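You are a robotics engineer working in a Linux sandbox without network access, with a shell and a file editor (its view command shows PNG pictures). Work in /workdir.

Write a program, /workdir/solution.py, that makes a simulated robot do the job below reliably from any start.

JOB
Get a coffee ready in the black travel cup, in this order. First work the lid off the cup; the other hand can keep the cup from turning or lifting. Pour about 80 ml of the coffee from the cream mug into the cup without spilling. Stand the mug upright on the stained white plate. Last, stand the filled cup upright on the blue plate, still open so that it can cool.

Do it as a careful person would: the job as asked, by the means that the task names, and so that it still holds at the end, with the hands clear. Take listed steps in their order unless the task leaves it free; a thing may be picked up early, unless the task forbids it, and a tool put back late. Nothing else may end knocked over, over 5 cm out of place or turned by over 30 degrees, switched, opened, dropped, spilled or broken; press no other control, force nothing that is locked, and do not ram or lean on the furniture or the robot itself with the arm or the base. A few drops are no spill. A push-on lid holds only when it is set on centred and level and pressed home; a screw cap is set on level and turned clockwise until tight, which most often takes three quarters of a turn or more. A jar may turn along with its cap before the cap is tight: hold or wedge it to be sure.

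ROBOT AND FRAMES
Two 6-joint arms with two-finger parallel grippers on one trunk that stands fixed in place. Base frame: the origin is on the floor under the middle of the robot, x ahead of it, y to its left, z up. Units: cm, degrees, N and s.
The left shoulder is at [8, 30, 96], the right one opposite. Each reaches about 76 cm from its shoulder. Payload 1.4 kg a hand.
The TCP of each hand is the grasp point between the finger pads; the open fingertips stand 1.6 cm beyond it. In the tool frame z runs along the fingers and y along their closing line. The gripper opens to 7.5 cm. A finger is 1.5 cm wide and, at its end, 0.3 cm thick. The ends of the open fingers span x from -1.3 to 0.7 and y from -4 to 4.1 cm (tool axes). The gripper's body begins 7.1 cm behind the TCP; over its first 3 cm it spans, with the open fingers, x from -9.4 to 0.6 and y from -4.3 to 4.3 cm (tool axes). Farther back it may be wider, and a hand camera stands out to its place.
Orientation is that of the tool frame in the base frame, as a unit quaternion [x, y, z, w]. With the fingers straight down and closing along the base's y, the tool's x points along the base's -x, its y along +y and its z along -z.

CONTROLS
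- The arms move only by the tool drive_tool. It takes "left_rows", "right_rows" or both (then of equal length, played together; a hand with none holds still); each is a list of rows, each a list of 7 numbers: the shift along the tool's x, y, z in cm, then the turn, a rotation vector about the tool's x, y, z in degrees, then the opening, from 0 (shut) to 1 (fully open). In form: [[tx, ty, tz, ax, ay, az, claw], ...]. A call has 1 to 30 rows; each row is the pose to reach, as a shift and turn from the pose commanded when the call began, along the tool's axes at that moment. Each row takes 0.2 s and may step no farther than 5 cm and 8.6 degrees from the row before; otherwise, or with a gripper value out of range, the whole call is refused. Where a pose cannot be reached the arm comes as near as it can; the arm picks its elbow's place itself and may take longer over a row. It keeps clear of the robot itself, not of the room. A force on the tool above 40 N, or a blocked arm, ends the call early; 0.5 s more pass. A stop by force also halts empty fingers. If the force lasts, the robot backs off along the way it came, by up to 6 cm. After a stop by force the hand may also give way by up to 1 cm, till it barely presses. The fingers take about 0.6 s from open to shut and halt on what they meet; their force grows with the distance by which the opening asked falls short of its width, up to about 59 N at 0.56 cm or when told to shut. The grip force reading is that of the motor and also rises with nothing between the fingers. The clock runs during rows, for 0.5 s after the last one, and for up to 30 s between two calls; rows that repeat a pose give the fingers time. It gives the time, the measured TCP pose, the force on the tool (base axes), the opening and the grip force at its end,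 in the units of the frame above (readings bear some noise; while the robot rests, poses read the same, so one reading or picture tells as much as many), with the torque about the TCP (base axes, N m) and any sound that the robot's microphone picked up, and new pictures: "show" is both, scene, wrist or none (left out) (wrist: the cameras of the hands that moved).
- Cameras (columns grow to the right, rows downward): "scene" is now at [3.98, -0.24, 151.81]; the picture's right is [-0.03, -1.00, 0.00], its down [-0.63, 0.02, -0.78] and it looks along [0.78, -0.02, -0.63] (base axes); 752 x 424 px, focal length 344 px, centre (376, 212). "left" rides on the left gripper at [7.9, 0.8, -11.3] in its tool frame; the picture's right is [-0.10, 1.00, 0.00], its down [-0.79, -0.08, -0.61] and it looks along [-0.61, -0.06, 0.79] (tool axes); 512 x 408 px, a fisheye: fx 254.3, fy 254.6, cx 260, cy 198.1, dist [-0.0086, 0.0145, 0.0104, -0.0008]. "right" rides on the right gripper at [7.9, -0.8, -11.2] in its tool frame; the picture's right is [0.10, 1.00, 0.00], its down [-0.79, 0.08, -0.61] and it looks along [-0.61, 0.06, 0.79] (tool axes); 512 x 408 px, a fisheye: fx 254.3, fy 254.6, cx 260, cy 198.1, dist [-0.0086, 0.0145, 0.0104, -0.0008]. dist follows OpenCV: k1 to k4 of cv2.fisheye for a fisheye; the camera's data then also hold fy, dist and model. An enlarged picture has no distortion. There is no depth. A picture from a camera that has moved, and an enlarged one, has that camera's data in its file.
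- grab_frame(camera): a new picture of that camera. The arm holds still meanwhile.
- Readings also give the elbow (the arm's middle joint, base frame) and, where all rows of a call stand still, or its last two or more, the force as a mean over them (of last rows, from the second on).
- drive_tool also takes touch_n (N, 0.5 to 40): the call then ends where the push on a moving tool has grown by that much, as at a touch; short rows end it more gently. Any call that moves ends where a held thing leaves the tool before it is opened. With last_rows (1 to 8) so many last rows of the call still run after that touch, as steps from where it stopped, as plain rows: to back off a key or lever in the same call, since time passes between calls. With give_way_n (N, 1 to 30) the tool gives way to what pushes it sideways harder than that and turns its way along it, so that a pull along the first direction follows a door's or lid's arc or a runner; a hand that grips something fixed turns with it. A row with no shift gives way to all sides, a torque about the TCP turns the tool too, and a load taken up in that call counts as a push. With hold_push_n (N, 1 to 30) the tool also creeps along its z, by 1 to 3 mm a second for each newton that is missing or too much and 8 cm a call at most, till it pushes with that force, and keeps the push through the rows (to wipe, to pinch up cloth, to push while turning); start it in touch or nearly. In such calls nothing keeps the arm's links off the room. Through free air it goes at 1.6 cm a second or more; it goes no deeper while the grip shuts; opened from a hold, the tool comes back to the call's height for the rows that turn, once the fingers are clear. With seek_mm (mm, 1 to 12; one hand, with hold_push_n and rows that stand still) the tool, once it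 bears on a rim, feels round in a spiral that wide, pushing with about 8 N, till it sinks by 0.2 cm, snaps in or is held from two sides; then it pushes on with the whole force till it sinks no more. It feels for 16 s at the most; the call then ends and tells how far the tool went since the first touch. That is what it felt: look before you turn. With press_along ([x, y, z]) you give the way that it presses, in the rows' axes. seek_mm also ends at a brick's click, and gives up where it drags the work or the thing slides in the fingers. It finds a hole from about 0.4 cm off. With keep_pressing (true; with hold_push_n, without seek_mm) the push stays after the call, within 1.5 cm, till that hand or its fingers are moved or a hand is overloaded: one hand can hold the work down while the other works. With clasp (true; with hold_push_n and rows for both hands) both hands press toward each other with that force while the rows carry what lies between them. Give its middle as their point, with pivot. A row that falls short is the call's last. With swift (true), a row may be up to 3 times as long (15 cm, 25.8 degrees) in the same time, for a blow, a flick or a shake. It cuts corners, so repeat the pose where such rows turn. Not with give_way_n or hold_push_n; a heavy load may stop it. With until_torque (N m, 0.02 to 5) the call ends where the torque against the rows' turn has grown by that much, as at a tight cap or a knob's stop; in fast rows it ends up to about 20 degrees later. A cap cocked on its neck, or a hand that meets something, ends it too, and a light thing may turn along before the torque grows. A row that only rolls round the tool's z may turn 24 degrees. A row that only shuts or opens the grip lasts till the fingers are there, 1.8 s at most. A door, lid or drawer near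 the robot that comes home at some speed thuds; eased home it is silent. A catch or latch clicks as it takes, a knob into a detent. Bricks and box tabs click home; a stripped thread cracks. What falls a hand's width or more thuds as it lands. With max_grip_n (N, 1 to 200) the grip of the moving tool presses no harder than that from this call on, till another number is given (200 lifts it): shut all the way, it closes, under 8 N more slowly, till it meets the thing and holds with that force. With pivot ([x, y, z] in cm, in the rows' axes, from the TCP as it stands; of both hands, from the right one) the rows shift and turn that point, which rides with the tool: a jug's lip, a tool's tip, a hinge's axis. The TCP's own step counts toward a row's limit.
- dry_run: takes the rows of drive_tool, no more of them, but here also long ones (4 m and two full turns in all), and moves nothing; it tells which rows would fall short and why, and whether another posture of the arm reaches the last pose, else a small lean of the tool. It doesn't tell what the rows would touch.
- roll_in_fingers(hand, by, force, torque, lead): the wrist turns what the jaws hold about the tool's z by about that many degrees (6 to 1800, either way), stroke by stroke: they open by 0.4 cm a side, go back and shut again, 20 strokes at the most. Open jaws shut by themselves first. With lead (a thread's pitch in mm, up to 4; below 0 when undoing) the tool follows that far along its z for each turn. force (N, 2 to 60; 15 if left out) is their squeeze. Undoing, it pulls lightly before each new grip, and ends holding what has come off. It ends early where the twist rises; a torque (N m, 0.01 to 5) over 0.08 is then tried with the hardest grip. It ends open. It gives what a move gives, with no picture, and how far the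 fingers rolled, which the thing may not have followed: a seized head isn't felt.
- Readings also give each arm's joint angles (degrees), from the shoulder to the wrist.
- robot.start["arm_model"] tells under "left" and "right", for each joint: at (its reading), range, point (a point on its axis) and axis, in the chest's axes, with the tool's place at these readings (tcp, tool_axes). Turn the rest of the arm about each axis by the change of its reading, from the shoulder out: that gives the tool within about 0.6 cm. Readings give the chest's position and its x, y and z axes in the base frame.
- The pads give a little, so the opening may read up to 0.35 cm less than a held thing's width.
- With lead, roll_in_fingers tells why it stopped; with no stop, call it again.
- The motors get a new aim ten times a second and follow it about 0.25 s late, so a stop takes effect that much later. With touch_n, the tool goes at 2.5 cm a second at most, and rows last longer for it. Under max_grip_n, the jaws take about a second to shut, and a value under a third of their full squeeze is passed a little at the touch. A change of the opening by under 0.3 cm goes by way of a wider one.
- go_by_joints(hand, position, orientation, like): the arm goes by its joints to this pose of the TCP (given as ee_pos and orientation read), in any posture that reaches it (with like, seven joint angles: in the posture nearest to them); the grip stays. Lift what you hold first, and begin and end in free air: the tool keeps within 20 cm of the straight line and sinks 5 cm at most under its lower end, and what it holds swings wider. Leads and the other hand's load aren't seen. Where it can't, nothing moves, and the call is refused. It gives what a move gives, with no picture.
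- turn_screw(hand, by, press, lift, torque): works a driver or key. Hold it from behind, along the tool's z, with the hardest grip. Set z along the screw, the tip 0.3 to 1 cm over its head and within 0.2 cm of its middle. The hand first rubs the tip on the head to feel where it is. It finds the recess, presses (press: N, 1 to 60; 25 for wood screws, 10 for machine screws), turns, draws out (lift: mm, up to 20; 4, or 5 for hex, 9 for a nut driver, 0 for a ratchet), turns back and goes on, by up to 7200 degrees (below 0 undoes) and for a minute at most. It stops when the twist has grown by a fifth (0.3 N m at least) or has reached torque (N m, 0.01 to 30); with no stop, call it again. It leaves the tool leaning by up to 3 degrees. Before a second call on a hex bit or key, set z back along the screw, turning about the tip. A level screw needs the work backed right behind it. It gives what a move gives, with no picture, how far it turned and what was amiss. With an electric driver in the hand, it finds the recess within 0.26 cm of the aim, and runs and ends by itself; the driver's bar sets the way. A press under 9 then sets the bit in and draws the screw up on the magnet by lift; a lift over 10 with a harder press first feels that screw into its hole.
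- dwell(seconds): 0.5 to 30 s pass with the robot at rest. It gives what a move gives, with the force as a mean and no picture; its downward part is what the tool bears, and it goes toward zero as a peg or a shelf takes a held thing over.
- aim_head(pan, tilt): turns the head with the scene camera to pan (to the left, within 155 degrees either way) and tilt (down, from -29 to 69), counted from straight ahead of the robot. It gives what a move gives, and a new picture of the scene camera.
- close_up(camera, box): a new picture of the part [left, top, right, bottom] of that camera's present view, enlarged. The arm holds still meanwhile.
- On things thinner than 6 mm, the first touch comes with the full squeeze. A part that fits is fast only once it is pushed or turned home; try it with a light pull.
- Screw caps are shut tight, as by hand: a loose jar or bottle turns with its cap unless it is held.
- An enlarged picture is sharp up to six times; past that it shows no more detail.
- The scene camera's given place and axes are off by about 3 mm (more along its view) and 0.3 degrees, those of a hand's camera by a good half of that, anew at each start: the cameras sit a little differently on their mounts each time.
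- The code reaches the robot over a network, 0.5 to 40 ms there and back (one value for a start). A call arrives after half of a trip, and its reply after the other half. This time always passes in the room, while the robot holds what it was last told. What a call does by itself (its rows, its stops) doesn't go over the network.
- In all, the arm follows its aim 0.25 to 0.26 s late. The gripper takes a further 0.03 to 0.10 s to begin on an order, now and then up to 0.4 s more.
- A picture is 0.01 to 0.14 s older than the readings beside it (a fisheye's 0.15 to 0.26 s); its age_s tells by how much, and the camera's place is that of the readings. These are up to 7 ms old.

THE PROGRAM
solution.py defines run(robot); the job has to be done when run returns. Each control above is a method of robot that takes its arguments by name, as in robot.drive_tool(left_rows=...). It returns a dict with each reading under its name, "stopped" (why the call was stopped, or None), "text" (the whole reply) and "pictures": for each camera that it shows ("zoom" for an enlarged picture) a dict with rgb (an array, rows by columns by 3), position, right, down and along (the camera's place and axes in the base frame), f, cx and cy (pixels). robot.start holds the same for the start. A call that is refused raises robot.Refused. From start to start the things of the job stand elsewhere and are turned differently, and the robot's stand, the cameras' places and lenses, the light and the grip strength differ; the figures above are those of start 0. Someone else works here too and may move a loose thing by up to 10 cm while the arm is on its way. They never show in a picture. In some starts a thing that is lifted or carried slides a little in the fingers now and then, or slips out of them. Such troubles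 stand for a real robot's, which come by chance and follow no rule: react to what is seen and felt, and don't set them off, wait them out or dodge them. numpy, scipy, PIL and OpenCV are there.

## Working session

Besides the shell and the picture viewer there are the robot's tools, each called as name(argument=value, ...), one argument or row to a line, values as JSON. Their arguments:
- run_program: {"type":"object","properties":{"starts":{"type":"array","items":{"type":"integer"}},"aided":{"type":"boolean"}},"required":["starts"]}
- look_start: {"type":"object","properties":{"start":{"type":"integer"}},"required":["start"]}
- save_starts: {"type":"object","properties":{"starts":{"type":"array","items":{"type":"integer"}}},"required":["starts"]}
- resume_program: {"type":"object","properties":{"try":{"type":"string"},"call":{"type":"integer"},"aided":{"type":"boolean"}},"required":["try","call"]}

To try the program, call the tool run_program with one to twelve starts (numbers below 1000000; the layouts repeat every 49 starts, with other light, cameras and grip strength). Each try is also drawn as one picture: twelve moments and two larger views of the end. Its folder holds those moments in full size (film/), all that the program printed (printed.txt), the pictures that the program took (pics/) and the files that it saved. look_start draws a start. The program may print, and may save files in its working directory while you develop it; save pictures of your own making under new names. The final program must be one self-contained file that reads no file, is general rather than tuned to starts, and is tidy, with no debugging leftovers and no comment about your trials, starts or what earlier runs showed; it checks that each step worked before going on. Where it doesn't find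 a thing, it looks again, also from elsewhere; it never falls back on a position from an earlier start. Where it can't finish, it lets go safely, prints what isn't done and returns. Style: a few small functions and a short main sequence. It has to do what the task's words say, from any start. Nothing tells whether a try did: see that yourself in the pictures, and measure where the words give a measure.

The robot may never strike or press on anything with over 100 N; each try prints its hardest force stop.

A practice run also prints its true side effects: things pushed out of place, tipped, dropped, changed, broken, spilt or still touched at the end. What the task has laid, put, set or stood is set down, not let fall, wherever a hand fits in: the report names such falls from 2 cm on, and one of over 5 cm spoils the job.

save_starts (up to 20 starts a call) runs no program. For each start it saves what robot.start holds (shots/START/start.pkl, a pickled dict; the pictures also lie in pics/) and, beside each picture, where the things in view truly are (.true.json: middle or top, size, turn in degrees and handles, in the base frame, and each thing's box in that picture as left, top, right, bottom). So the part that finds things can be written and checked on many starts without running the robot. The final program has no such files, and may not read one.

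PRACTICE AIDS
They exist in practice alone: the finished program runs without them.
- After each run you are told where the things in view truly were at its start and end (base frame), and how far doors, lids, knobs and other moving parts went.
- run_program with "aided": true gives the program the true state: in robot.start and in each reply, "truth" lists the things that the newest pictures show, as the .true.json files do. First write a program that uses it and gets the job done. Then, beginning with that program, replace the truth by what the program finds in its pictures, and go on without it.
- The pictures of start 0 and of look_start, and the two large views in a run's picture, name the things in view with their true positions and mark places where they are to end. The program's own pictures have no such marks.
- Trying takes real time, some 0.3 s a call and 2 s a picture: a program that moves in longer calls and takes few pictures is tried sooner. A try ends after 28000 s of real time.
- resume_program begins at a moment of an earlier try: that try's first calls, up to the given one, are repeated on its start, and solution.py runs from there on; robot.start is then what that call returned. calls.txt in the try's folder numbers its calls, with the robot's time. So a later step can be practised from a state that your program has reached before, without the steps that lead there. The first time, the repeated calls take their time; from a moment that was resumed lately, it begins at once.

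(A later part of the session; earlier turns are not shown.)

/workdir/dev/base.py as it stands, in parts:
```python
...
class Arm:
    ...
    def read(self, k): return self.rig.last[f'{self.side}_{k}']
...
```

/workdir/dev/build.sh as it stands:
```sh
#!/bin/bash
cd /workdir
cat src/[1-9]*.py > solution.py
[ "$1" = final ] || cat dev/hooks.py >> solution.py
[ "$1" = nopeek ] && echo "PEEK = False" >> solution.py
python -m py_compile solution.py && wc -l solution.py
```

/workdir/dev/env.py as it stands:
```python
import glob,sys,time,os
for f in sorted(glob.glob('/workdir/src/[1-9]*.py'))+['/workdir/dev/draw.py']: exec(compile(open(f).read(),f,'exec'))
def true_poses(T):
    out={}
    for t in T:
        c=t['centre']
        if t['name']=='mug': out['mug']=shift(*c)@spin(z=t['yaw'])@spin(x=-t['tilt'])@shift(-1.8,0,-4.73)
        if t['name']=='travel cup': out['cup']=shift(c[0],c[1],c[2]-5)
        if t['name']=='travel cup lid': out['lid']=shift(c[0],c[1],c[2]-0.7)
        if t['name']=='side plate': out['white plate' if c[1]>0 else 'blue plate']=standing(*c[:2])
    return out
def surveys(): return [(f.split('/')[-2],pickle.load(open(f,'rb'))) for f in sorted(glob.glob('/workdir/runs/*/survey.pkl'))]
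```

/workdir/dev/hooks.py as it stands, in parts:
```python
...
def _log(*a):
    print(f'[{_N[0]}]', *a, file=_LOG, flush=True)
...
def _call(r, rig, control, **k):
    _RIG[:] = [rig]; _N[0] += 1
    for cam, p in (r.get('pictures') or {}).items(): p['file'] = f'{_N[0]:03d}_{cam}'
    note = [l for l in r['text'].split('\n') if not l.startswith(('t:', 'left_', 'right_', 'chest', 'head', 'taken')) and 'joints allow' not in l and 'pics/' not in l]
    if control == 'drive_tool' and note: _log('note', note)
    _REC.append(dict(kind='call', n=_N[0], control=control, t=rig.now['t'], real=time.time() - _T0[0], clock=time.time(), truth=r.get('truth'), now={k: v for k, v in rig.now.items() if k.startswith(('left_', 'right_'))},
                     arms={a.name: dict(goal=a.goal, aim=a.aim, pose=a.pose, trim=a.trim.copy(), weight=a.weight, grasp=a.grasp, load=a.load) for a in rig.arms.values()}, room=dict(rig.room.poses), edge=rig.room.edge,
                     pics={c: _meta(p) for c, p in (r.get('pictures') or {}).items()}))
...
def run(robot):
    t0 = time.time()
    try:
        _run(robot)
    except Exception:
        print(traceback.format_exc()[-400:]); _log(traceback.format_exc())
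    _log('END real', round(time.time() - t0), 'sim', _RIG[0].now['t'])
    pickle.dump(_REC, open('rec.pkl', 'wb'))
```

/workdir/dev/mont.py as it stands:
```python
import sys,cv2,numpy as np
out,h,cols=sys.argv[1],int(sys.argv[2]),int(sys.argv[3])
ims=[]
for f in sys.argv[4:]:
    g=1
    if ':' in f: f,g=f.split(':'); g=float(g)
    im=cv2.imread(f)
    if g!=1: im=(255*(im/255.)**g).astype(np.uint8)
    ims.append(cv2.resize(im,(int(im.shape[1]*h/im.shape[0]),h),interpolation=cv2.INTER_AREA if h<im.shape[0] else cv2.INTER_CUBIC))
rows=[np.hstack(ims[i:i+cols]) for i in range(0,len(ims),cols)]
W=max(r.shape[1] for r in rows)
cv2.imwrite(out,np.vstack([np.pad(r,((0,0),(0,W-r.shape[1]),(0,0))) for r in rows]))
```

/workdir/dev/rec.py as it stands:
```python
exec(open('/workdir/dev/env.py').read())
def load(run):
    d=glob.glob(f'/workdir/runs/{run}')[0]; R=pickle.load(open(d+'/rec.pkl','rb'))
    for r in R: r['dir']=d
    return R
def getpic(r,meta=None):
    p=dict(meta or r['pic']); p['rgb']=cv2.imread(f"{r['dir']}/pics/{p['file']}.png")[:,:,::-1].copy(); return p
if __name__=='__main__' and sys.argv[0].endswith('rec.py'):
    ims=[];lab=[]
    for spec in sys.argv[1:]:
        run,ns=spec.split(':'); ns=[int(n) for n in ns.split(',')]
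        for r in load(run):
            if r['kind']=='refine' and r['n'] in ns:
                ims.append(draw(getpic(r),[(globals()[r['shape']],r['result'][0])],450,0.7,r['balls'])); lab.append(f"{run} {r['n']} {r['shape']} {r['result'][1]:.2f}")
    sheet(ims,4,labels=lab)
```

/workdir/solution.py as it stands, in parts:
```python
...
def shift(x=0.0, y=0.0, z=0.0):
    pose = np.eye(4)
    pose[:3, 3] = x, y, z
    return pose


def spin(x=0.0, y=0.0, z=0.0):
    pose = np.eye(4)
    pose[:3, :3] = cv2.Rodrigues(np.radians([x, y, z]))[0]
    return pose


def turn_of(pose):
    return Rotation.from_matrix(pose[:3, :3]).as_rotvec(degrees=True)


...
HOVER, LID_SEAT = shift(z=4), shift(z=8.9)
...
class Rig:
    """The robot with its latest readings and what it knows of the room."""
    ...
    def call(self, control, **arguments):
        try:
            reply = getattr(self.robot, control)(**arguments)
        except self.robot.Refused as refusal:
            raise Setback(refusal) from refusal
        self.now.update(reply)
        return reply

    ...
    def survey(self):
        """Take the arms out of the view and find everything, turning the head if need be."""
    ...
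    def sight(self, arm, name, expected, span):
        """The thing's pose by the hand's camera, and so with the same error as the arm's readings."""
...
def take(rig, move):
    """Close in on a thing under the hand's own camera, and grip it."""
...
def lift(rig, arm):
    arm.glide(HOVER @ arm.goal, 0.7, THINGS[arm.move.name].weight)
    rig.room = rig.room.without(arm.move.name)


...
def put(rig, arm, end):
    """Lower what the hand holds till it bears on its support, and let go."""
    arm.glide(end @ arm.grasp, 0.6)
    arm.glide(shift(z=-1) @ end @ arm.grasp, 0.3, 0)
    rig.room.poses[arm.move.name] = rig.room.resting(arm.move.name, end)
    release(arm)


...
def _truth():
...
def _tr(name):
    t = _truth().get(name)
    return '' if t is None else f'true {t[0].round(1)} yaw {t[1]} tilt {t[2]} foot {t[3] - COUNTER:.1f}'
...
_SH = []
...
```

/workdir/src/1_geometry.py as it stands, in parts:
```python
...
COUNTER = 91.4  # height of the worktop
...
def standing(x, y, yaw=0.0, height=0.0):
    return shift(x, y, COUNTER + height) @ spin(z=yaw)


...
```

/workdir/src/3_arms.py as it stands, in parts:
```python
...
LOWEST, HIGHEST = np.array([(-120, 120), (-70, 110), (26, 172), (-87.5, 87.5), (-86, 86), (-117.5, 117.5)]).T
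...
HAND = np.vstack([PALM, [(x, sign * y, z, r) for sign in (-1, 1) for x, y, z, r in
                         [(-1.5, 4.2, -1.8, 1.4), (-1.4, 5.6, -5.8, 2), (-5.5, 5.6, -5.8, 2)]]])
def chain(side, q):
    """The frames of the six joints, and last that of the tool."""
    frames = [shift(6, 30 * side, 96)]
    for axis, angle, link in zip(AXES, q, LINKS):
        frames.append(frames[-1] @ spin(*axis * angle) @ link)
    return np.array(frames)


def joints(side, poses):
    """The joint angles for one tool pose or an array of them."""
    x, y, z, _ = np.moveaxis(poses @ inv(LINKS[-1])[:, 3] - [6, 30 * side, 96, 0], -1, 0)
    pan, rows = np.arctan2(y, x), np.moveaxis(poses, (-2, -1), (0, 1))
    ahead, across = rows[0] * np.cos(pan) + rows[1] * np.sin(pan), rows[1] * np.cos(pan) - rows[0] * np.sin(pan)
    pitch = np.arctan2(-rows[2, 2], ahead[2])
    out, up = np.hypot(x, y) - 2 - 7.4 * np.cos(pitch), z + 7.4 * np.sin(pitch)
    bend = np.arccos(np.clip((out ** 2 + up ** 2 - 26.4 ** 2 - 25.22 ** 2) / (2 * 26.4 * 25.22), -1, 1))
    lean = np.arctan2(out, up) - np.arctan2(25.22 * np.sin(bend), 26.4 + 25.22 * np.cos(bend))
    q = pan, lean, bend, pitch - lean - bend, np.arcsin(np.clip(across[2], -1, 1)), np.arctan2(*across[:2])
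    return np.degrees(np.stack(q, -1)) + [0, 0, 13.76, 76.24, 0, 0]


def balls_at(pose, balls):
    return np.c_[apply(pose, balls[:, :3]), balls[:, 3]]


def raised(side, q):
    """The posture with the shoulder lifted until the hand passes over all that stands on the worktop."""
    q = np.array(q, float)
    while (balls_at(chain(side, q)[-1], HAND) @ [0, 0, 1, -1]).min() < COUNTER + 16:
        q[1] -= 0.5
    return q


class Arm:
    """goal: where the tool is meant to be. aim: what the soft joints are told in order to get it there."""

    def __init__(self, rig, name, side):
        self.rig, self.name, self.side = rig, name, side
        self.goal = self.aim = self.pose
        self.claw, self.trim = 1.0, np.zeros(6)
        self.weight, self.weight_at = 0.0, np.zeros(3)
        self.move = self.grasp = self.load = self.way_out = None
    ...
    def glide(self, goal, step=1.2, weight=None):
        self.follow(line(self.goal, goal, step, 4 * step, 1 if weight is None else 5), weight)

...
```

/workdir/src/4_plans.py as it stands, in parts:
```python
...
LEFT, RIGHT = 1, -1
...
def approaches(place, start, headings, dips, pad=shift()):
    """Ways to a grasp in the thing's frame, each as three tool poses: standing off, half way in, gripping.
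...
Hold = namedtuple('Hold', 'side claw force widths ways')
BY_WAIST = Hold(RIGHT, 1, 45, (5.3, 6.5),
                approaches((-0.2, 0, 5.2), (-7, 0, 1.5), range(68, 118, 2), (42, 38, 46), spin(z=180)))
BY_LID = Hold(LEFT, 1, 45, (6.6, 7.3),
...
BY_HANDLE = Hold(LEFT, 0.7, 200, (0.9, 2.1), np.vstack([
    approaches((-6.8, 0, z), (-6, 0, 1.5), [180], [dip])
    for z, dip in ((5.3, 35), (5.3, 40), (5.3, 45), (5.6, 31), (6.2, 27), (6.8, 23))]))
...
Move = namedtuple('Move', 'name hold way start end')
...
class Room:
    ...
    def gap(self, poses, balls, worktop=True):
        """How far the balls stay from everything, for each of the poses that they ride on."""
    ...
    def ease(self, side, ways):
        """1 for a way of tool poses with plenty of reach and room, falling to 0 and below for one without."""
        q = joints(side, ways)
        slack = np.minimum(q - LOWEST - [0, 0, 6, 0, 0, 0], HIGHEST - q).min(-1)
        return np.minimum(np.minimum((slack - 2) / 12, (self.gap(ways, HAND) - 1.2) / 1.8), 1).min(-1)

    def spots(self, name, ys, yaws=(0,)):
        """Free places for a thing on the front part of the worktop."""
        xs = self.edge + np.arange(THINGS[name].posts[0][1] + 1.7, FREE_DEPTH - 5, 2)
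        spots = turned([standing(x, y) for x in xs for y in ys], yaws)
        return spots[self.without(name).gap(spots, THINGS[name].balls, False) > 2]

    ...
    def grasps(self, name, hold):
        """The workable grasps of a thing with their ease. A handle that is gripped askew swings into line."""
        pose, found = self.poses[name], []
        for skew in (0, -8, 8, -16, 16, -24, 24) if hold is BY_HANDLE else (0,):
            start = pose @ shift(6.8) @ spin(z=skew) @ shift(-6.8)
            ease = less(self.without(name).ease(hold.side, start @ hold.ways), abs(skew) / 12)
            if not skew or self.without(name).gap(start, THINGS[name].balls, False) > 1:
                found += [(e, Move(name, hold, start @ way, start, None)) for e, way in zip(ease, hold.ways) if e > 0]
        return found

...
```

```bash
cd /workdir && grep -n "while" src/*.py dev/hooks.py; timeout 60 python - <<'E'
exec(open('/workdir/dev/env.py').read())
for x in (48,49.1,50.3):
    P=standing(x,30.4,180,0.9)@BY_HANDLE.ways[0,0]
    q0=joints(LEFT,P)
    print(x,q0.round(),[round(max((balls_at(chain(LEFT,q+[0,-d,0,0,0,0])[-1],HAND)@[0,0,1,-1]).min() for d in range(0,360,2))-COUNTER,1) for q in np.linspace(q0,[45,-12,92,75,0,0],7)])
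E
grep -v 'match.*plate' runs/017_start5/log.txt | cut -c1-200 | head -24;  grep -v 'match.*plate' runs/017_start16/log.txt | cut -c1-200 | sed -n '22,44p'; grep -v 'match.*plate' runs/017_start14/log.txt | cut -c1-200 | head -16
```

```text
src/3_arms.py:42:    while (balls_at(chain(side, q)[-1], HAND) @ [0, 0, 1, -1]).min() < COUNTER + 16:
src/3_arms.py:87:        """Pass through the goals, one a row, while the weight that the arm allows for changes to the given one."""
48 [  1. -35. 141.  19.  -1.   1.] [np.float64(15.0), np.float64(15.9), np.float64(17.2), np.float64(18.9), np.float64(20.8), np.float64(22.8), np.float64(25.0)]
49.1 [  1. -32. 140.  17.  -1.   1.] [np.float64(16.1), np.float64(16.8), np.float64(17.9), np.float64(19.3), np.float64(21.0), np.float64(22.9), np.float64(25.0)]
50.3 [  1. -29. 139.  15.  -1.   1.] [np.float64(17.3), np.float64(17.8), np.float64(18.6), np.float64(19.8), np.float64(21.3), np.float64(23.0), np.float64(25.0)]
[2] SURVEY t 3.5
[8]  match cup (44.9,-1.5,0.0;0) [0.88, 0.51] err [-0.3 -0.2  0. ] 0 tilt 0
[9]  match mug (57.4,12.8,0.0;-147) [0.65] err [ 0.  -0.1  0. ] 1 tilt 0
[9] TAKE mug BY_RIM h3/d45 (57.4,12.8,0.0;-147) > (58.2,14.0,0.0;-175) q [-18.  29.  72.  36.  15. -15.]
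[13]  confirm ('cup', 'mug') [0.87, 0.87]
[15]  sight left mug 0.85 d [0.66 0.02 0.79] turn [ 0.2 -2.6  0. ] cam [0.02] true [57.4 13.  91.4] yaw -148.0 tilt 0 foot 0.0
[18]  sight left mug 0.88 d [-0.27  0.14  0.11] turn [0.1 0.3 0. ] cam [0.] true [57.4 13.  91.4] yaw -148.0 tilt 0 foot 0.0
[24] taken w 0.86 off [ 0.4  -0.23  0.1 ] trim [ 0.06 -0.35 -0.2   0.32 -0.25 -0.06]
[26] lifted left mug w 0.85 goal (57.4,12.8,4.0;-147) read (57.7,12.7,4.9;-147) true [58.  13.2 96.4] yaw -144.0 tilt 3 foot 4.6
[28] carried left mug w 0.75 goal (58.2,14.0,4.0;-175) read (58.2,13.8,5.0;-175) true [58.8 13.7 96.5] yaw -168.0 tilt 7 foot 4.2
[31] release left mug w 0.75 goal (58.2,14.0,-1.0;-175) read (58.2,13.9,-0.1;-175) true [59.  13.7 91.6] yaw -168.0 tilt 7 foot -0.6
[35] SURVEY t 60.0
[41]  match cup (44.9,-1.5,0.0;0) [0.9, 0.33] err [-0.3 -0.2  0. ] 0 tilt 0
[42]  match mug (59.3,13.2,0.0;-168) [0.71] err [-0.1 -0.2  0. ] -2 tilt 0
[42] TAKE mug BY_RIM h-18/d45 (59.3,13.2,0.0;-168) > (58.2,14.0,0.0;-175) q [-22.  36.  62.  37.   3.  -3.]
[46]  confirm ('cup', 'mug') [0.87, 0.78]
[48]  sight left mug 0.66 d [ 0.79 -0.19  0.46] turn [ 1.8 -2.2  0. ] cam [0.] true [59.3 13.4 91.4] yaw -166.0 tilt 0 foot 0.0
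[51]  sight left mug 0.7 d [-0.03 -0.01  0.38] turn [-0.5 -2.9 -0.1] cam [-0.04] true [59.3 13.4 91.4] yaw -166.0 tilt 0 foot 0.0
[54] taken w 0.88 off [-0.02 -0.03  0.13] trim [-0.03 -0.89  0.66 -0.86  0.2   0.5 ]
[56] lifted left mug w 0.88 goal (59.3,13.2,4.0;-168) read (59.9,13.2,5.5;-168) true [60.  13.1 96.9] yaw -174.0 tilt 3 foot 5.1
[58] carried left mug w 0.88 goal (58.2,14.0,4.0;-175) read (58.5,13.9,4.2;-175) true [58.6 13.5 95.5] yaw 178.0 tilt 1 foot 4.0
[61] release left mug w 0.88 goal (58.2,14.0,-1.0;-175) read (58.3,13.9,-0.2;-175) true [58.4 13.6 91.5] yaw 178.0 tilt 1 foot -0.1
[65] SURVEY t 100.5
[71]  match cup (44.9,-1.5,0.0;0) [0.9, 0.33] err [-0.3 -0.2  0. ] 0 tilt 0
[54]  sight left cup 0.61 d [-0.48 -0.92  1.21] turn [-0.2 -3.1  0. ] cam [] true [ 42.4 -15.3  91.4] yaw 0 tilt 0 foot 0.0
[57]  sight left cup 0.77 d [ 0.02 -0.34  0.71] turn [0.4 0.2 0. ] cam [] true [ 42.4 -15.3  91.4] yaw 0 tilt 0 foot 0.0
[61] taken w 7.06 off [-0.15  0.18 -0.21] trim [-0.44  1.53 -0.96 -0.43 -0.31 -0.58]
[66] note ['heard: pop']
[68] parted left cup w 7.06 goal (42.5,-15.4,4.0;0) read (42.4,-15.3,2.5;-0) true [ 42.4 -15.2  91.6] yaw 0 tilt 5 foot -0.2
[69] parted right cup w 5.72 goal (42.5,-15.4,0.0;0) read (42.5,-15.1,-0.2;-0) true [ 42.4 -15.2  91.6] yaw 0 tilt 5 foot -0.2
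[71] release right cup w 5.72 goal (42.5,-15.4,0.0;0) read (42.5,-15.1,-0.2;-0) true [ 42.4 -15.2  91.6] yaw 0 tilt 5 foot -0.2
[80] carried left lid w 7.06 goal (57.8,16.0,5.4;62) read (56.0,15.3,2.0;62) true [56.3 14.6 92. ] yaw 0 tilt 10 foot -0.3
[83] release left lid w 7.06 goal (57.8,16.0,0.4;62) read (58.0,15.1,0.1;61) true [59.3 13.9 91.9] yaw 0 tilt 3 foot 0.3
[87] SURVEY t 141.8
[93]  match cup (42.1,-15.6,0.0;0) [0.33, 0.8] err [-0.2  0.   0. ] 0 tilt 0
[94]  match mug (48.4,3.0,0.0;174) [0.91] err [-0.1 -0.2  0. ] -0 tilt 0
[95]  match lid (59.2,14.1,0.0;62) [0.96] 
[95] TAKE mug BY_HANDLE h-6/d35 (48.4,3.0,0.0;174) > None q [-46.   8. 113.  12.  31. -25.]
[100]  confirm ('cup', 'mug') [0.83, 0.9]
[102]  sight left mug 0.95 d [-0.17 -1.42  0.79] turn [ 0.2  1.9 -0. ] cam [-0.03] true [48.5  3.2 91.4] yaw 174.0 tilt 0 foot 0.0
[104]  sight left mug 0.83 d [-0.24  0.42  0.33] turn [-0.  -1.7 -0. ] cam [-0.01] true [48.5  3.2 91.4] yaw 174.0 tilt 0 foot 0.0
[106] taken w 1.39 off [ 0.08  0.08 -0.13] trim [0. 0. 0. 0. 0. 0.]
[108] lifted left mug w 1.5 goal (48.4,3.0,4.0;174) read (49.4,2.4,5.4;175) true [47.9  2.6 92.3] yaw 178.0 tilt 11 foot -0.2
[110] carried left mug w 1.39 goal (53.2,-10.4,5.0;115) read (53.8,-11.1,7.2;115) true [51.7 -8.5 92.8] yaw 117.0 tilt 18 foot -0.3
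[111]  confirm ('cup',) [0.83, 0.81]
[114] SETBACK in gauge the coffee in the mug is not in sight shares [0.83, 0.81]
[114] Traceback (most recent call last):
[2] SURVEY t 3.4
[10]  match cup (60.0,-8.3,0.0;0) [0.89, 0.56] err [-0.1  0.6  0. ] 0 tilt 0
[11]  match mug (76.2,7.8,0.0;158) [0.59] err [1.2 0.7 0. ] -1 tilt 0
[11] TAKE cup BY_WAIST h82/d38 (60.0,-8.3,0.0;0) > None q [  6.  59.  42.  61.  50. 113.]
[16]  confirm ('cup', 'mug') [0.89, 0.6]
[18]  sight right cup 0.9 d [ 0.18 -0.11 -1.05] turn [-1.7  2.  -0. ] cam [-0.03] true [60.1 -8.9 91.4] yaw 0 tilt 0 foot 0.0
[21]  sight right cup 0.79 d [0.04 0.06 0.44] turn [ 0.4 -0.6  0. ] cam [-0.03] true [60.1 -8.9 91.4] yaw 0 tilt 0 foot 0.0
[25] taken w 5.78 off [-0.08  0.05  0.06] trim [ 0.06  0.01 -0.98  0.65 -0.01 -0.03]
[25] TAKE cup BY_LID h-65/d25 (60.0,-8.3,0.0;0) > None q [-28.  55.  37.  28. -33.  18.]
[29]  confirm ('cup', 'mug') [0.79, 0.64]
[31]  sight left cup 0.71 d [ 0.73  0.15 -1.57] turn [0.4 1.5 0. ] cam [0.05] true [60.1 -8.9 91.4] yaw 0 tilt 0 foot 0.0
[34]  sight left cup 0.72 d [ 0.11 -0.3   0.67] turn [ 1.7  1.1 -0. ] cam [0.05] true [60.1 -8.9 91.4] yaw 0 tilt 0 foot 0.0
[37] note ['stops so far: 1', 'stopped in row 1 (left hand): the arm was blocked (hand on the other arm); the commanded pose is now the measured one']
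[37] SETBACK in take stopped in row 1 (left hand): the arm was blocked (hand on the other arm); the commanded pose is now the measured one shares [0.71, 0.72]
[37] Traceback (most recent call last):
  File "solution.py", line 1114, in run
```

```bash
cd /workdir && python - <<'E'
p='src/3_arms.py'; s=open(p).read()
old=s[s.index("def raised"):s.index("class Arm")]
new='''def raised(side, q):
    """The posture with shoulder and elbow lifted until the hand passes over all that stands on the worktop."""
    for angle in np.arange(0, 40, 0.5):
        high = np.clip(q - angle * np.array([0, 1, np.interp(q[2], (90, 140), (0, 1)), 0, 0, 0]), LOWEST, HIGHEST)
        if (balls_at(chain(side, high)[-1], HAND) @ [0, 0, 1, -1]).min() > COUNTER + 16:
            break
    return high


'''
open(p,'w').write(s.replace(old,new))
p='dev/hooks.py'; s=open(p).read()
s=s.replace('''    t0 = time.time()
    try:''','''    t0 = time.time()
    import signal, threading, os
    def late(*a): raise TimeoutError('watchdog')
    try:
        signal.signal(signal.SIGALRM, late); signal.alarm(1300)
    except ValueError:
        _log('no alarm')
    dog = threading.Timer(1400, lambda: os._exit(1)); dog.daemon = True; dog.start()
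    try:''').replace("    _log('END real'","    dog.cancel(); signal.alarm(0)\n    _log('END real'")
s=s.replace("print(traceback.format_exc()[-400:])","print(traceback.format_exc()[-120:])")
open(p,'w').write(s)
p='dev/rec.py'; s=open(p).read()
s=s.replace("    for r in R: r['dir']=d\n","""    files=[f for f in sorted(glob.glob(d+'/pics/*.png')) if '/000_' not in f]
    names=dict(zip([m['file'] for r in R if r['kind']=='call' for m in r['pics'].values()],files))
    for r in R: r['names']=names
""").replace("""f"{r['dir']}/pics/{p['file']}.png\"""","r['names'][p['file']]")
open(p,'w').write(s)
E
python dev/rec.py 017_start14:31,34 017_start16:102,104 017_start8:94,136,139,246; ls runs/017_start14/film; ls runs/017_start16/pics | tail -12 | tr '\n' ' '; ls runs/017_start5/pics | grep png | tail -16 | tr '\n' ' '
```

```text
00_0s.png
01_9s.png
02_16s.png
03_18s.png
04_27s.png
05_37s.png
06_48s.png
07_54s.png
08_59s.png
09_65s.png
10_71s.png
11_74s.png
123_left.json 123_left.png 125_left.json 125_left.png 130_left.json 130_left.png 132_left.json 132_left.png 133_zoom.json 133_zoom.png 136_zoom.json 136_zoom.png 154_zoom.png 155_zoom.png 157_left.png 160_left.png 164_left.png 167_left.png 168_zoom.png 171_zoom.png 174_zoom.png 177_zoom.png 180_zoom.png 184_zoom.png 188_zoom.png 194_left.png 195_zoom.png 198_left.png 
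```

View /workdir/pics/m.png

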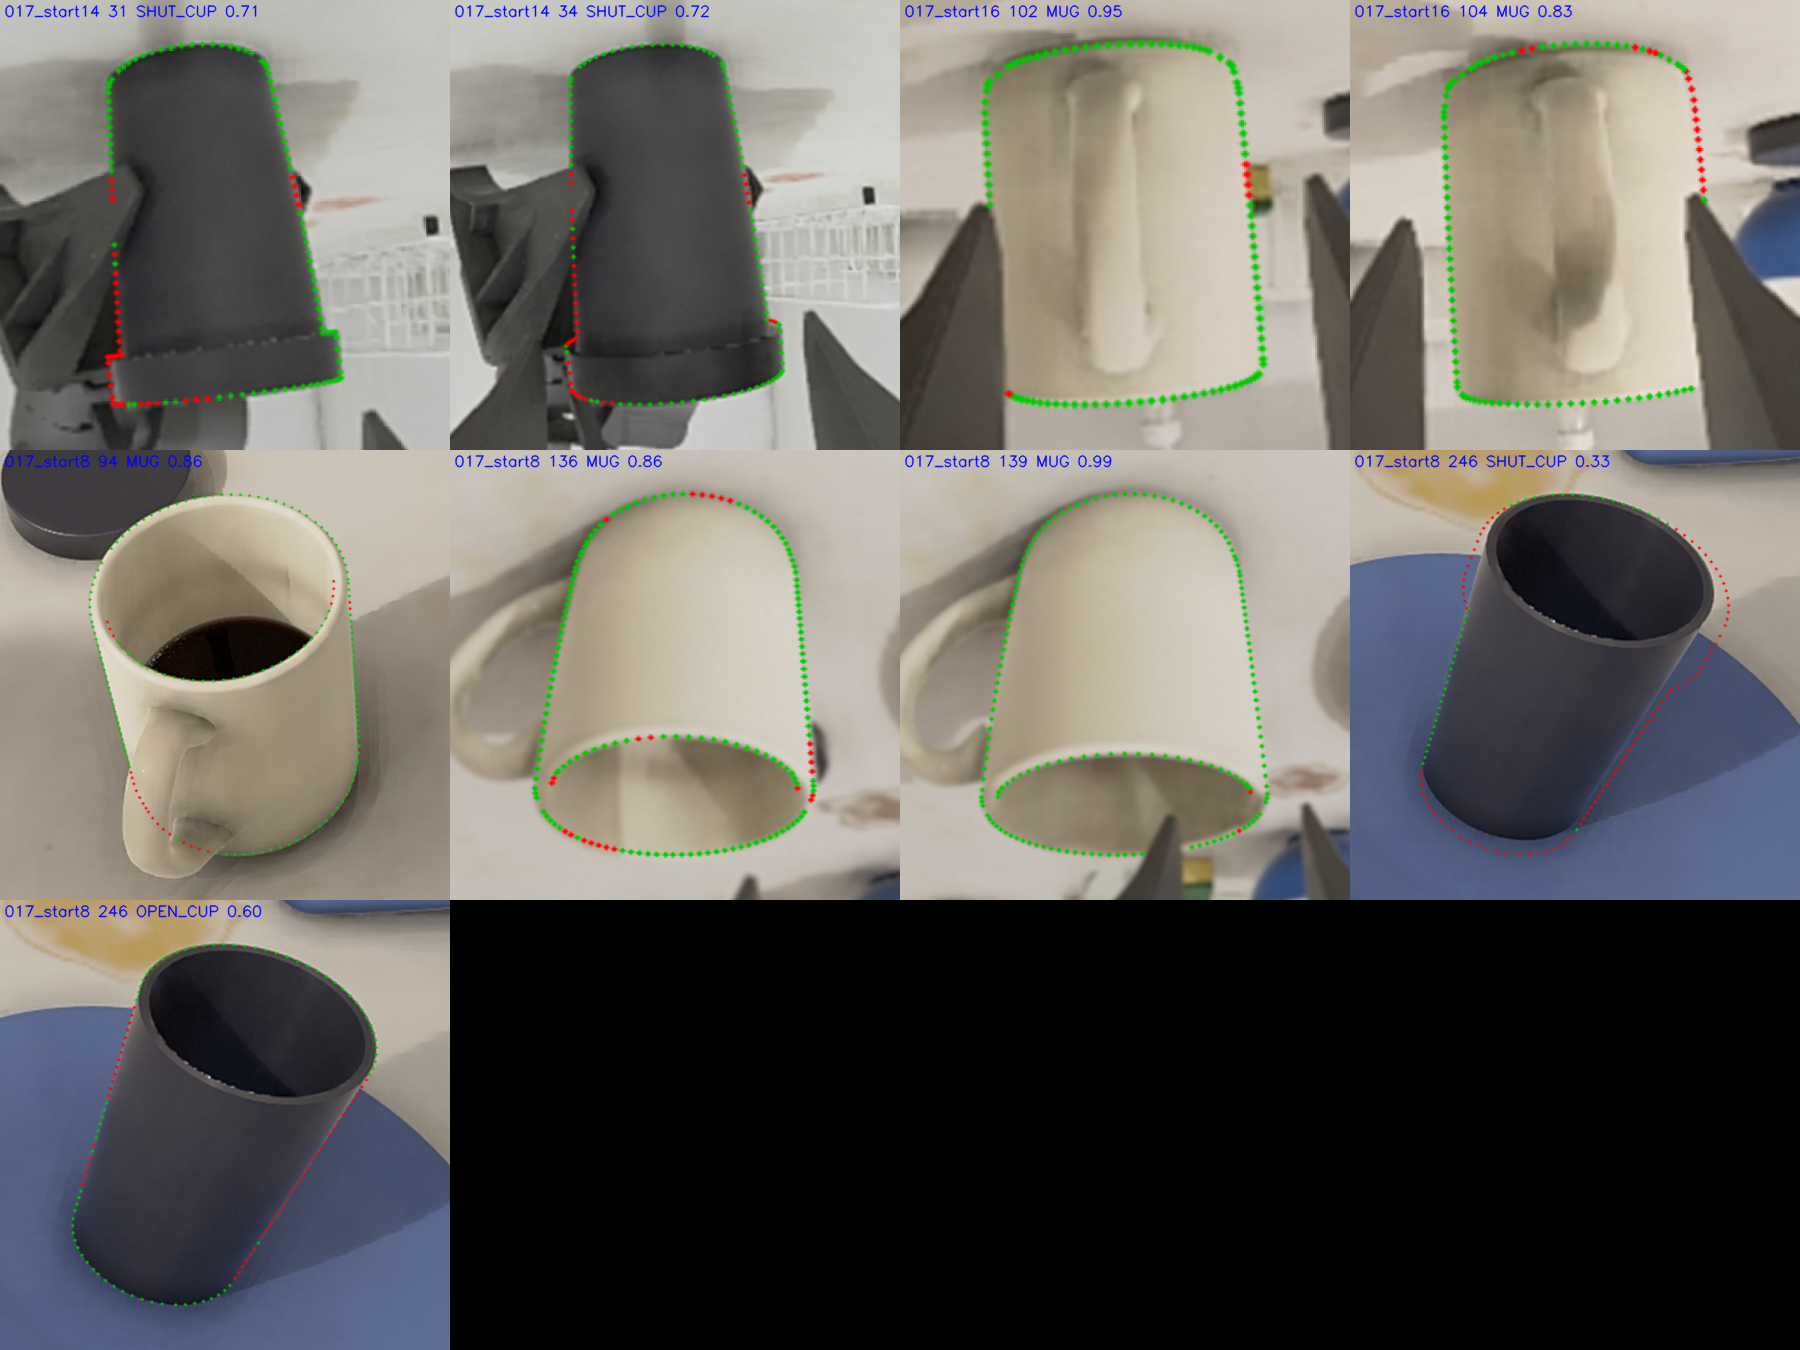

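```bash
cd /workdir && python - <<'E'
import cv2,numpy as np
a=cv2.imread('runs/017_start14/film/11_74s.png'); print(a.shape)
h,w=a.shape[:2]
c=a[int(h*.22):int(h*.55),int(w*.42):int(w*.70)]
c=(255*(c/255.)**0.6).astype(np.uint8)
cv2.imwrite('pics/c.png',cv2.resize(c,None,fx=4,fy=4,interpolation=cv2.INTER_CUBIC))
E
python dev/mont.py pics/m.png 400 3 pics/c.png runs/017_start16/pics/130_left.png runs/017_start16/pics/136_zoom.png runs/017_start5/pics/167_left.png runs/017_start5/pics/171_zoom.png runs/008_start5/l5.png
```

```text
(400, 640, 3)
```

View /workdir/pics/m.png

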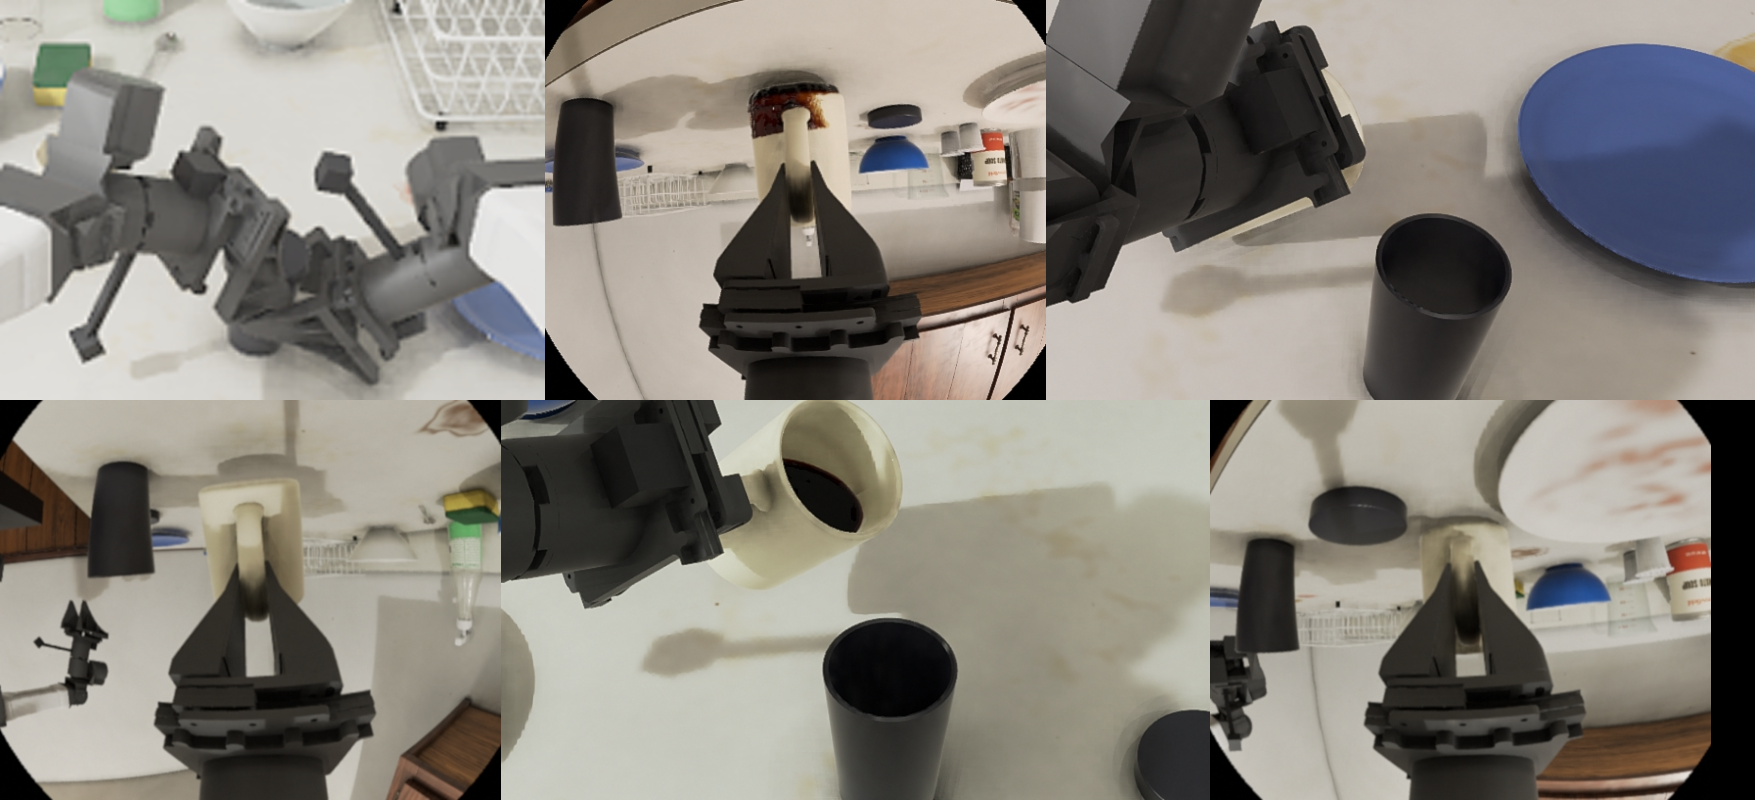

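```bash
cd /workdir && cat > dev/f1.py <<'E'
exec(open('/workdir/dev/rec.py').read())
rows=[]
for run in sys.argv[1:]:
    R=[r for r in load(run) if r['kind']=='call' and r['control']=='drive_tool']
    for name,side in (('left',1),('right',-1)):
        prev=None
        for r in R:
            a=r['arms'][name]; qa=joints(side,a['aim']); qp=joints(side,a['pose'])
            if prev is not None and np.abs(qa-prev[0]).max()>0.01 and a['weight']<2 and (r['now'][name+'_grasp_force']<10 or a['weight']>0):
                rows.append(np.r_[qa-prev[0],qa-qp,qp-prev[1],qa,r['n'],side,int(run.split('start')[1])])
            prev=qa,qp
A=np.array(rows)
import matplotlib; matplotlib.use('Agg'); import matplotlib.pyplot as plt
f,ax=plt.subplots(2,6,figsize=(18,7))
for j in range(6):
    ax[0,j].scatter(np.arcsinh(A[:,12+j]),A[:,6+j],c=A[:,19],s=9,cmap='jet'); ax[0,j].grid(); ax[0,j].set_title(f'j{j} err vs asinh(move)')
    ax[1,j].scatter(A[:,19],A[:,6+j],c=np.sign(A[:,12+j]),s=9,cmap='bwr'); ax[1,j].grid(); ax[1,j].set_title('vs q1')
plt.tight_layout(); plt.savefig('/workdir/pics/m.png',dpi=80)
for a in A[np.abs(A[:,6:12]).max(1)>1.6]: print(a[24:].astype(int),'cmd',a[:6].round(1),'err',a[6:12].round(1),'q',a[18:24].round())
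E
python dev/f1.py 016_start16 017_start16 017_start8 017_start14 2>&1 | tail -22
```

```text
Traceback (most recent call last):
  File "/workdir/dev/f1.py", line 13, in <module>
    import matplotlib; matplotlib.use('Agg'); import matplotlib.pyplot as plt
    ^^^^^^^^^^^^^^^^^
ModuleNotFoundError: No module named 'matplotlib'
```

```bash
cd /workdir && python - <<'E'
s=open('dev/f1.py').read()
a=s.index('import matplotlib'); b=s.index('for a in A[')
s=s[:a]+'''for j in range(6):
    print(j,*[f"{tag} {np.percentile(A[m,6+j],[0,10,50,90,100]).round(1)}" for tag,m in (('up',A[:,j]>1.5),('down',A[:,j]<-1.5))])
'''+s[b:]
open('dev/f1.py','w').write(s)
E
python dev/f1.py 016_start16 017_start16 017_start8 017_start14 2>&1 | tail -32
```

```text
0 up [-0.2  0.1  0.2  0.4  1. ] down [-0.9 -0.5 -0.2  0.   0.3]
1 up [-0.1  0.2  0.6  1.1  4.8] down [-1.  -0.7 -0.4 -0.1  0.4]
2 up [-1.1 -0.2  0.4  0.7  1.1] down [-1.6 -0.9 -0.5 -0.   3. ]
3 up [-0.5 -0.   0.3  0.7 10.1] down [-1.7 -0.8 -0.4 -0.   0.6]
4 up [-0.2  0.1  0.4  0.6  5. ] down [-1.1 -0.6 -0.3 -0.   0.3]
5 up [-0.3 -0.1  0.3  0.5  0.7] down [-0.9 -0.6 -0.3 -0.   0.3]
[61  1 16] cmd [-0.1  0.5 -0.3 -0.5 -0.1 -0.1] err [-0.5  1.1  0.2 -1.8  0.1 -0.6] q [-50.  33.  66.  27. -15.  14.]
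[62  1 16] cmd [-0.   0.   0.8 -1.3 -0.2 -0.1] err [-0.5  1.2  0.9 -2.7 -0.2 -0.4] q [-50.  33.  67.  25. -15.  14.]
[63  1 16] cmd [-0.   0.   0.7 -0.9 -0.3  0.2] err [-0.6  1.2  1.  -2.3 -0.  -0.4] q [-50.  33.  68.  24. -16.  14.]
[22 -1 16] cmd [  0.    0.6 -10.9   9.1  -0.5  -0. ] err [-0.   0.4 -1.6  0.5 -0.7  0.2] q [ 27.  29.  64.  55. -42.  45.]
[21 -1  8] cmd [  0.    7.9 -12.3  15.9   0.1  -0. ] err [ 0.   1.7  3.   3.3 -0.   0.1] q [29. 62. 26. 51.  8. -7.]
[23 -1  8] cmd [  2.2 -62.   80.7 -32.2  -1.8   1.3] err [ 0.2 -1.   0.5 -1.7 -0.2  0.2] q [ 32.  -0. 107.  19.   7.  -6.]
[25 -1  8] cmd [ 0.   1.2  8.  -9.2 -0.   0. ] err [ 0.1  0.1  0.2 -1.7 -0.4  0.3] q [ 32.   1. 115.  10.   7.  -6.]
[234  -1   8] cmd [ 0.   0.1  9.  -9.1  0.   0. ] err [-0.1 -0.   0.2 -1.7  0.1 -0.5] q [  3.  11.  97.  26. -16.  15.]
[35  1 14] cmd [ -2.6  18.6 -24.3  20.4   2.7  -0.7] err [-0.9  1.9  2.7  2.   1.6  0.9] q [-28.  68.  26.  43. -33.  18.]
[36  1 14] cmd [-0.8  0.9 -0.   1.3  1.5  1.2] err [-1.7  5.3  2.1  8.   3.2  1.9] q [-29.  69.  26.  45. -31.  19.]
[37  1 14] cmd [-0.7  1.5 -0.   1.5  1.5  1.1] err [-2.2  4.8  4.5 10.1  5.   3. ] q [-30.  71.  26.  46. -30.  20.]
[17 -1 14] cmd [-0. 16.  0. -0.  0. -0.] err [ 0.1  1.7 -1.4  0.7  0.5 -0.3] q [ -1.  59.  39.  74.  51. 101.]
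```

```bash
cd /workdir && python - <<'E'
p='src/3_arms.py'; s=open(p).read()
s=s.replace("/ (2 * 26.4 * 25.22), -1, 1))","/ (2 * 26.4 * 25.22), -1, 0.975))")
open(p,'w').write(s)
p='src/4_plans.py'; s=open(p).read()
old=s[s.index("        slack = np.minimum(q - LOWEST"):s.index("    def spots")]
new='''        slack, bend = np.minimum(q - LOWEST, HIGHEST - q).min(-1), (q[..., 2] - 30) / 28
        return np.min([(slack - 2) / 12, bend * abs(bend), (self.gap(ways, HAND) - 1.2) / 1.8], (0, -1), initial=1)

'''
s=s.replace(old,new)
s=s.replace("""        pose, found = self.poses[name], []
""","""        pose, found, lifted = self.poses[name], [], np.hstack([hold.ways, HOVER @ hold.ways[:, 2:]])
""").replace("ease(hold.side, start @ hold.ways), abs","ease(hold.side, start @ lifted), abs")
s=s.replace("""BY_WAIST = Hold(RIGHT, 1, 45, (5.3, 6.5),
                approaches((-0.2, 0, 5.2), (-7, 0, 1.5), range(68, 118, 2), (42, 38, 46), spin(z=180)))""","""BY_WAIST = Hold(RIGHT, 1, 45, (5.2, 6.5), np.vstack([
    approaches((-0.2, 0, z), (-7, 0, 1.7), range(68, 118, 2), [dip], spin(z=180))
    for z, dip in ((4.7, 42), (5.1, 38), (4.4, 46))]))""")
open(p,'w').write(s)
E
timeout 500 python dev/p2.py
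cat > dev/x1.py <<'E'
def _run(robot):
    rig = Rig(robot)
    for arm in rig.arms.values():
        arm.glide(shift(z=max(0, COUNTER + 10 - arm.goal[2, 3])) @ arm.goal, 2.5)
    rig.survey(); arm = rig.arms[LEFT]
    rig.confirm = lambda *a: None
    for k, (r, z, dip) in enumerate([(6.2, 5.0, 35), (5.8, 4.6, 35), (5.8, 5.6, 35), (5.8, 3.6, 35), (5.7, 4.6, 45), (5.9, 5.6, 27), (5.9, 6.6, 23), (6.4, 6.0, 35), (6.8, 5.3, 35), (6.4, 4.0, 40)]):
        P = rig.room.poses['mug']
        take(rig, Move('mug', BY_HANDLE, P @ approaches((-r, 0, z), (-6.5, 0, 1.5), [180], [dip])[0], P, P))
        arm.fly = lambda q: None
        def inhand():
            try: return inv(arm.load) @ inv(arm.pose) @ rig.sight(arm, 'mug', arm.pose @ arm.load, 21)
            except Setback: return shift(9, 9, 9)
        a = inhand(); w = arm.width
        lift(rig, arm)
        for s in (1, -1): arm.glide(shift(z=3 * s) @ arm.goal, 2)
        b = inhand()
        _log('RESULT', (r, z, dip), 'w', w, arm.width, 'F', rig.now['left_grasp_force'], 'tcp', (inv(a) @ inv(arm.load))[:3, 3], turn_of(a).round(), 'after', (inv(b) @ inv(arm.load))[:3, 3], turn_of(b).round(), _SH[-1], _tr('mug'))
        put(rig, arm, P)
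        rig.call('grab_frame', camera='left'); t = _truth()['mug']; rig.room.poses['mug'] = standing(*t[0][:2], t[1])
PEEK = False
E
dev/build.sh; cat dev/x1.py >> solution.py
```

```text
0 mugR(57,5,62)>(62,8,125)h-78/d25 cup(61,-12,0)>(57,-10,0)h0/d35 FAIL there is no free place for the lid 2.0
1 mugR(53,7,81)>(58,11,155)h-79/d35 cup(62,-15,0)>(52,-12,0)h-10/d35 open1.0 h86/d46 h-75/d25 lid(46,0,170)t16 handle1.0 h-30/d35 h-30/d40 2.7
2 mugR(37,20,36)>(38,20,125)h-64/d50 cup(60,-2,0)>(45,2,0)h10/d30 open1.0 h102/d46 h-95/d25 lid(53,30,170)t24 handle1.0 h-30/d35 h-10/d40 2.2
3 mugR(50,9,-129)>(56,11,-175)h11/d40 cup(64,-13,0)>(50,-6,0)h10/d35 open1.0 h92/d46 h-65/d25 lid(42,-16,170)t8 handle1.0 h-0/d35 h-20/d40 2.1
4 mugR(49,8,-5)>(42,11,110)h-85/d35 open0.3 h84/d46 h-75/d25 lid(44,-14,150)t16 handle1.0 h-50/d35 h-10/d40 1.2
5 mugR(57,13,-148)>(56,14,-175)h2/d45 open1.0 h100/d46 h-80/d25 lid(44,-16,170)t8 handle1.0 h-0/d35 h-20/d40 0.4
6 cup(63,6,0)>(42,2,0)h30/d20 mugR(47,14,-136)>(44,14,-175)h-26/d50 open0.3 h110/d46 h-45/d25 lid(42,24,110)t24 handle1.0 h-0/d35 h-10/d40 1.1
7 mug(73,-1,168)>(68,2,170)h-12/d23 open1.0 h82/d46 h-75/d20 lid(54,-4,150)t16 handle0.9 h-10/d31 h-10/d25 0.9
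8 cup(61,3,0)>(42,-4,0)h40/d25 open0.8 h104/d46 h-50/d30 lid(42,-18,170)t0 handle1.0 h-20/d35 h-20/d40 0.3
9 mugR(41,9,72)>(50,14,140)h-88/d50 cup(60,1,0)>(42,4,0)h20/d30 open1.0 h108/d46 h-55/d25 lid(42,-8,-170)t8 handle1.0 h-40/d35 h0/d40 1.0
10 mugR(58,5,-94)>(54,8,-175)h16/d30 open1.0 h92/d46 h-70/d25 lid(42,-22,150)t8 handle1.0 h-0/d35 h-30/d40 0.6
11 mugR(42,12,-70)>(48,14,170)h40/d30 cup(61,8,0)>(42,2,0)h50/d20 open1.0 h104/d46 h-55/d25 lid(42,-14,130)t16 handle1.0 h-10/d35 h-10/d40 1.1
12 mugR(67,12,65)>(56,20,125)h-45/d25 FAIL there is no free place for the lid 0.6
13 mugR(51,14,-138)>(50,17,155)h22/d50 cup(48,-1,0)>(42,8,0)h10/d40 open0.9 h110/d46 h-55/d25 lid(42,-6,-170)t8 handle1.0 h-30/d35 h10/d40 1.0
14 cup(60,-9,0)>(57,-10,0)h20/d40 open0.6 h82/d46 h-70/d20 lid(59,4,150)t16 handle0.5 h-20/d27 h-10/d35 0.3
15 cup(59,0,0)>(37,-6,0)h40/d30 FAIL the cup or the mug is out of reach 1.2
16 cup(53,-15,0)>(42,-10,0)h-30/d40 open1.0 h94/d46 h-65/d35 lid(58,18,-170)t16 handle1.0 h-10/d35 h-30/d40 0.8
17 mugR(43,13,67)>(50,14,125)h-83/d50 cup(56,4,0)>(42,4,0)h60/d30 open1.0 h108/d46 h-55/d25 lid(44,-10,150)t24 handle1.0 h-50/d35 h0/d40 1.9
18 mugR(54,11,20)>(52,17,110)h-70/d40 open0.5 h92/d38 h-60/d25 lid(52,-16,170)t0 handle1.0 h-40/d35 h10/d20 1.1
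19 mugR(48,3,-111)>(50,14,155)h29/d30 cup(60,-3,0)>(42,3,0)h20/d35 open1.0 h106/d46 h-60/d25 lid(42,-10,-170)t8 handle1.0 h-30/d35 h-10/d40 1.2
1128 solution.py
```

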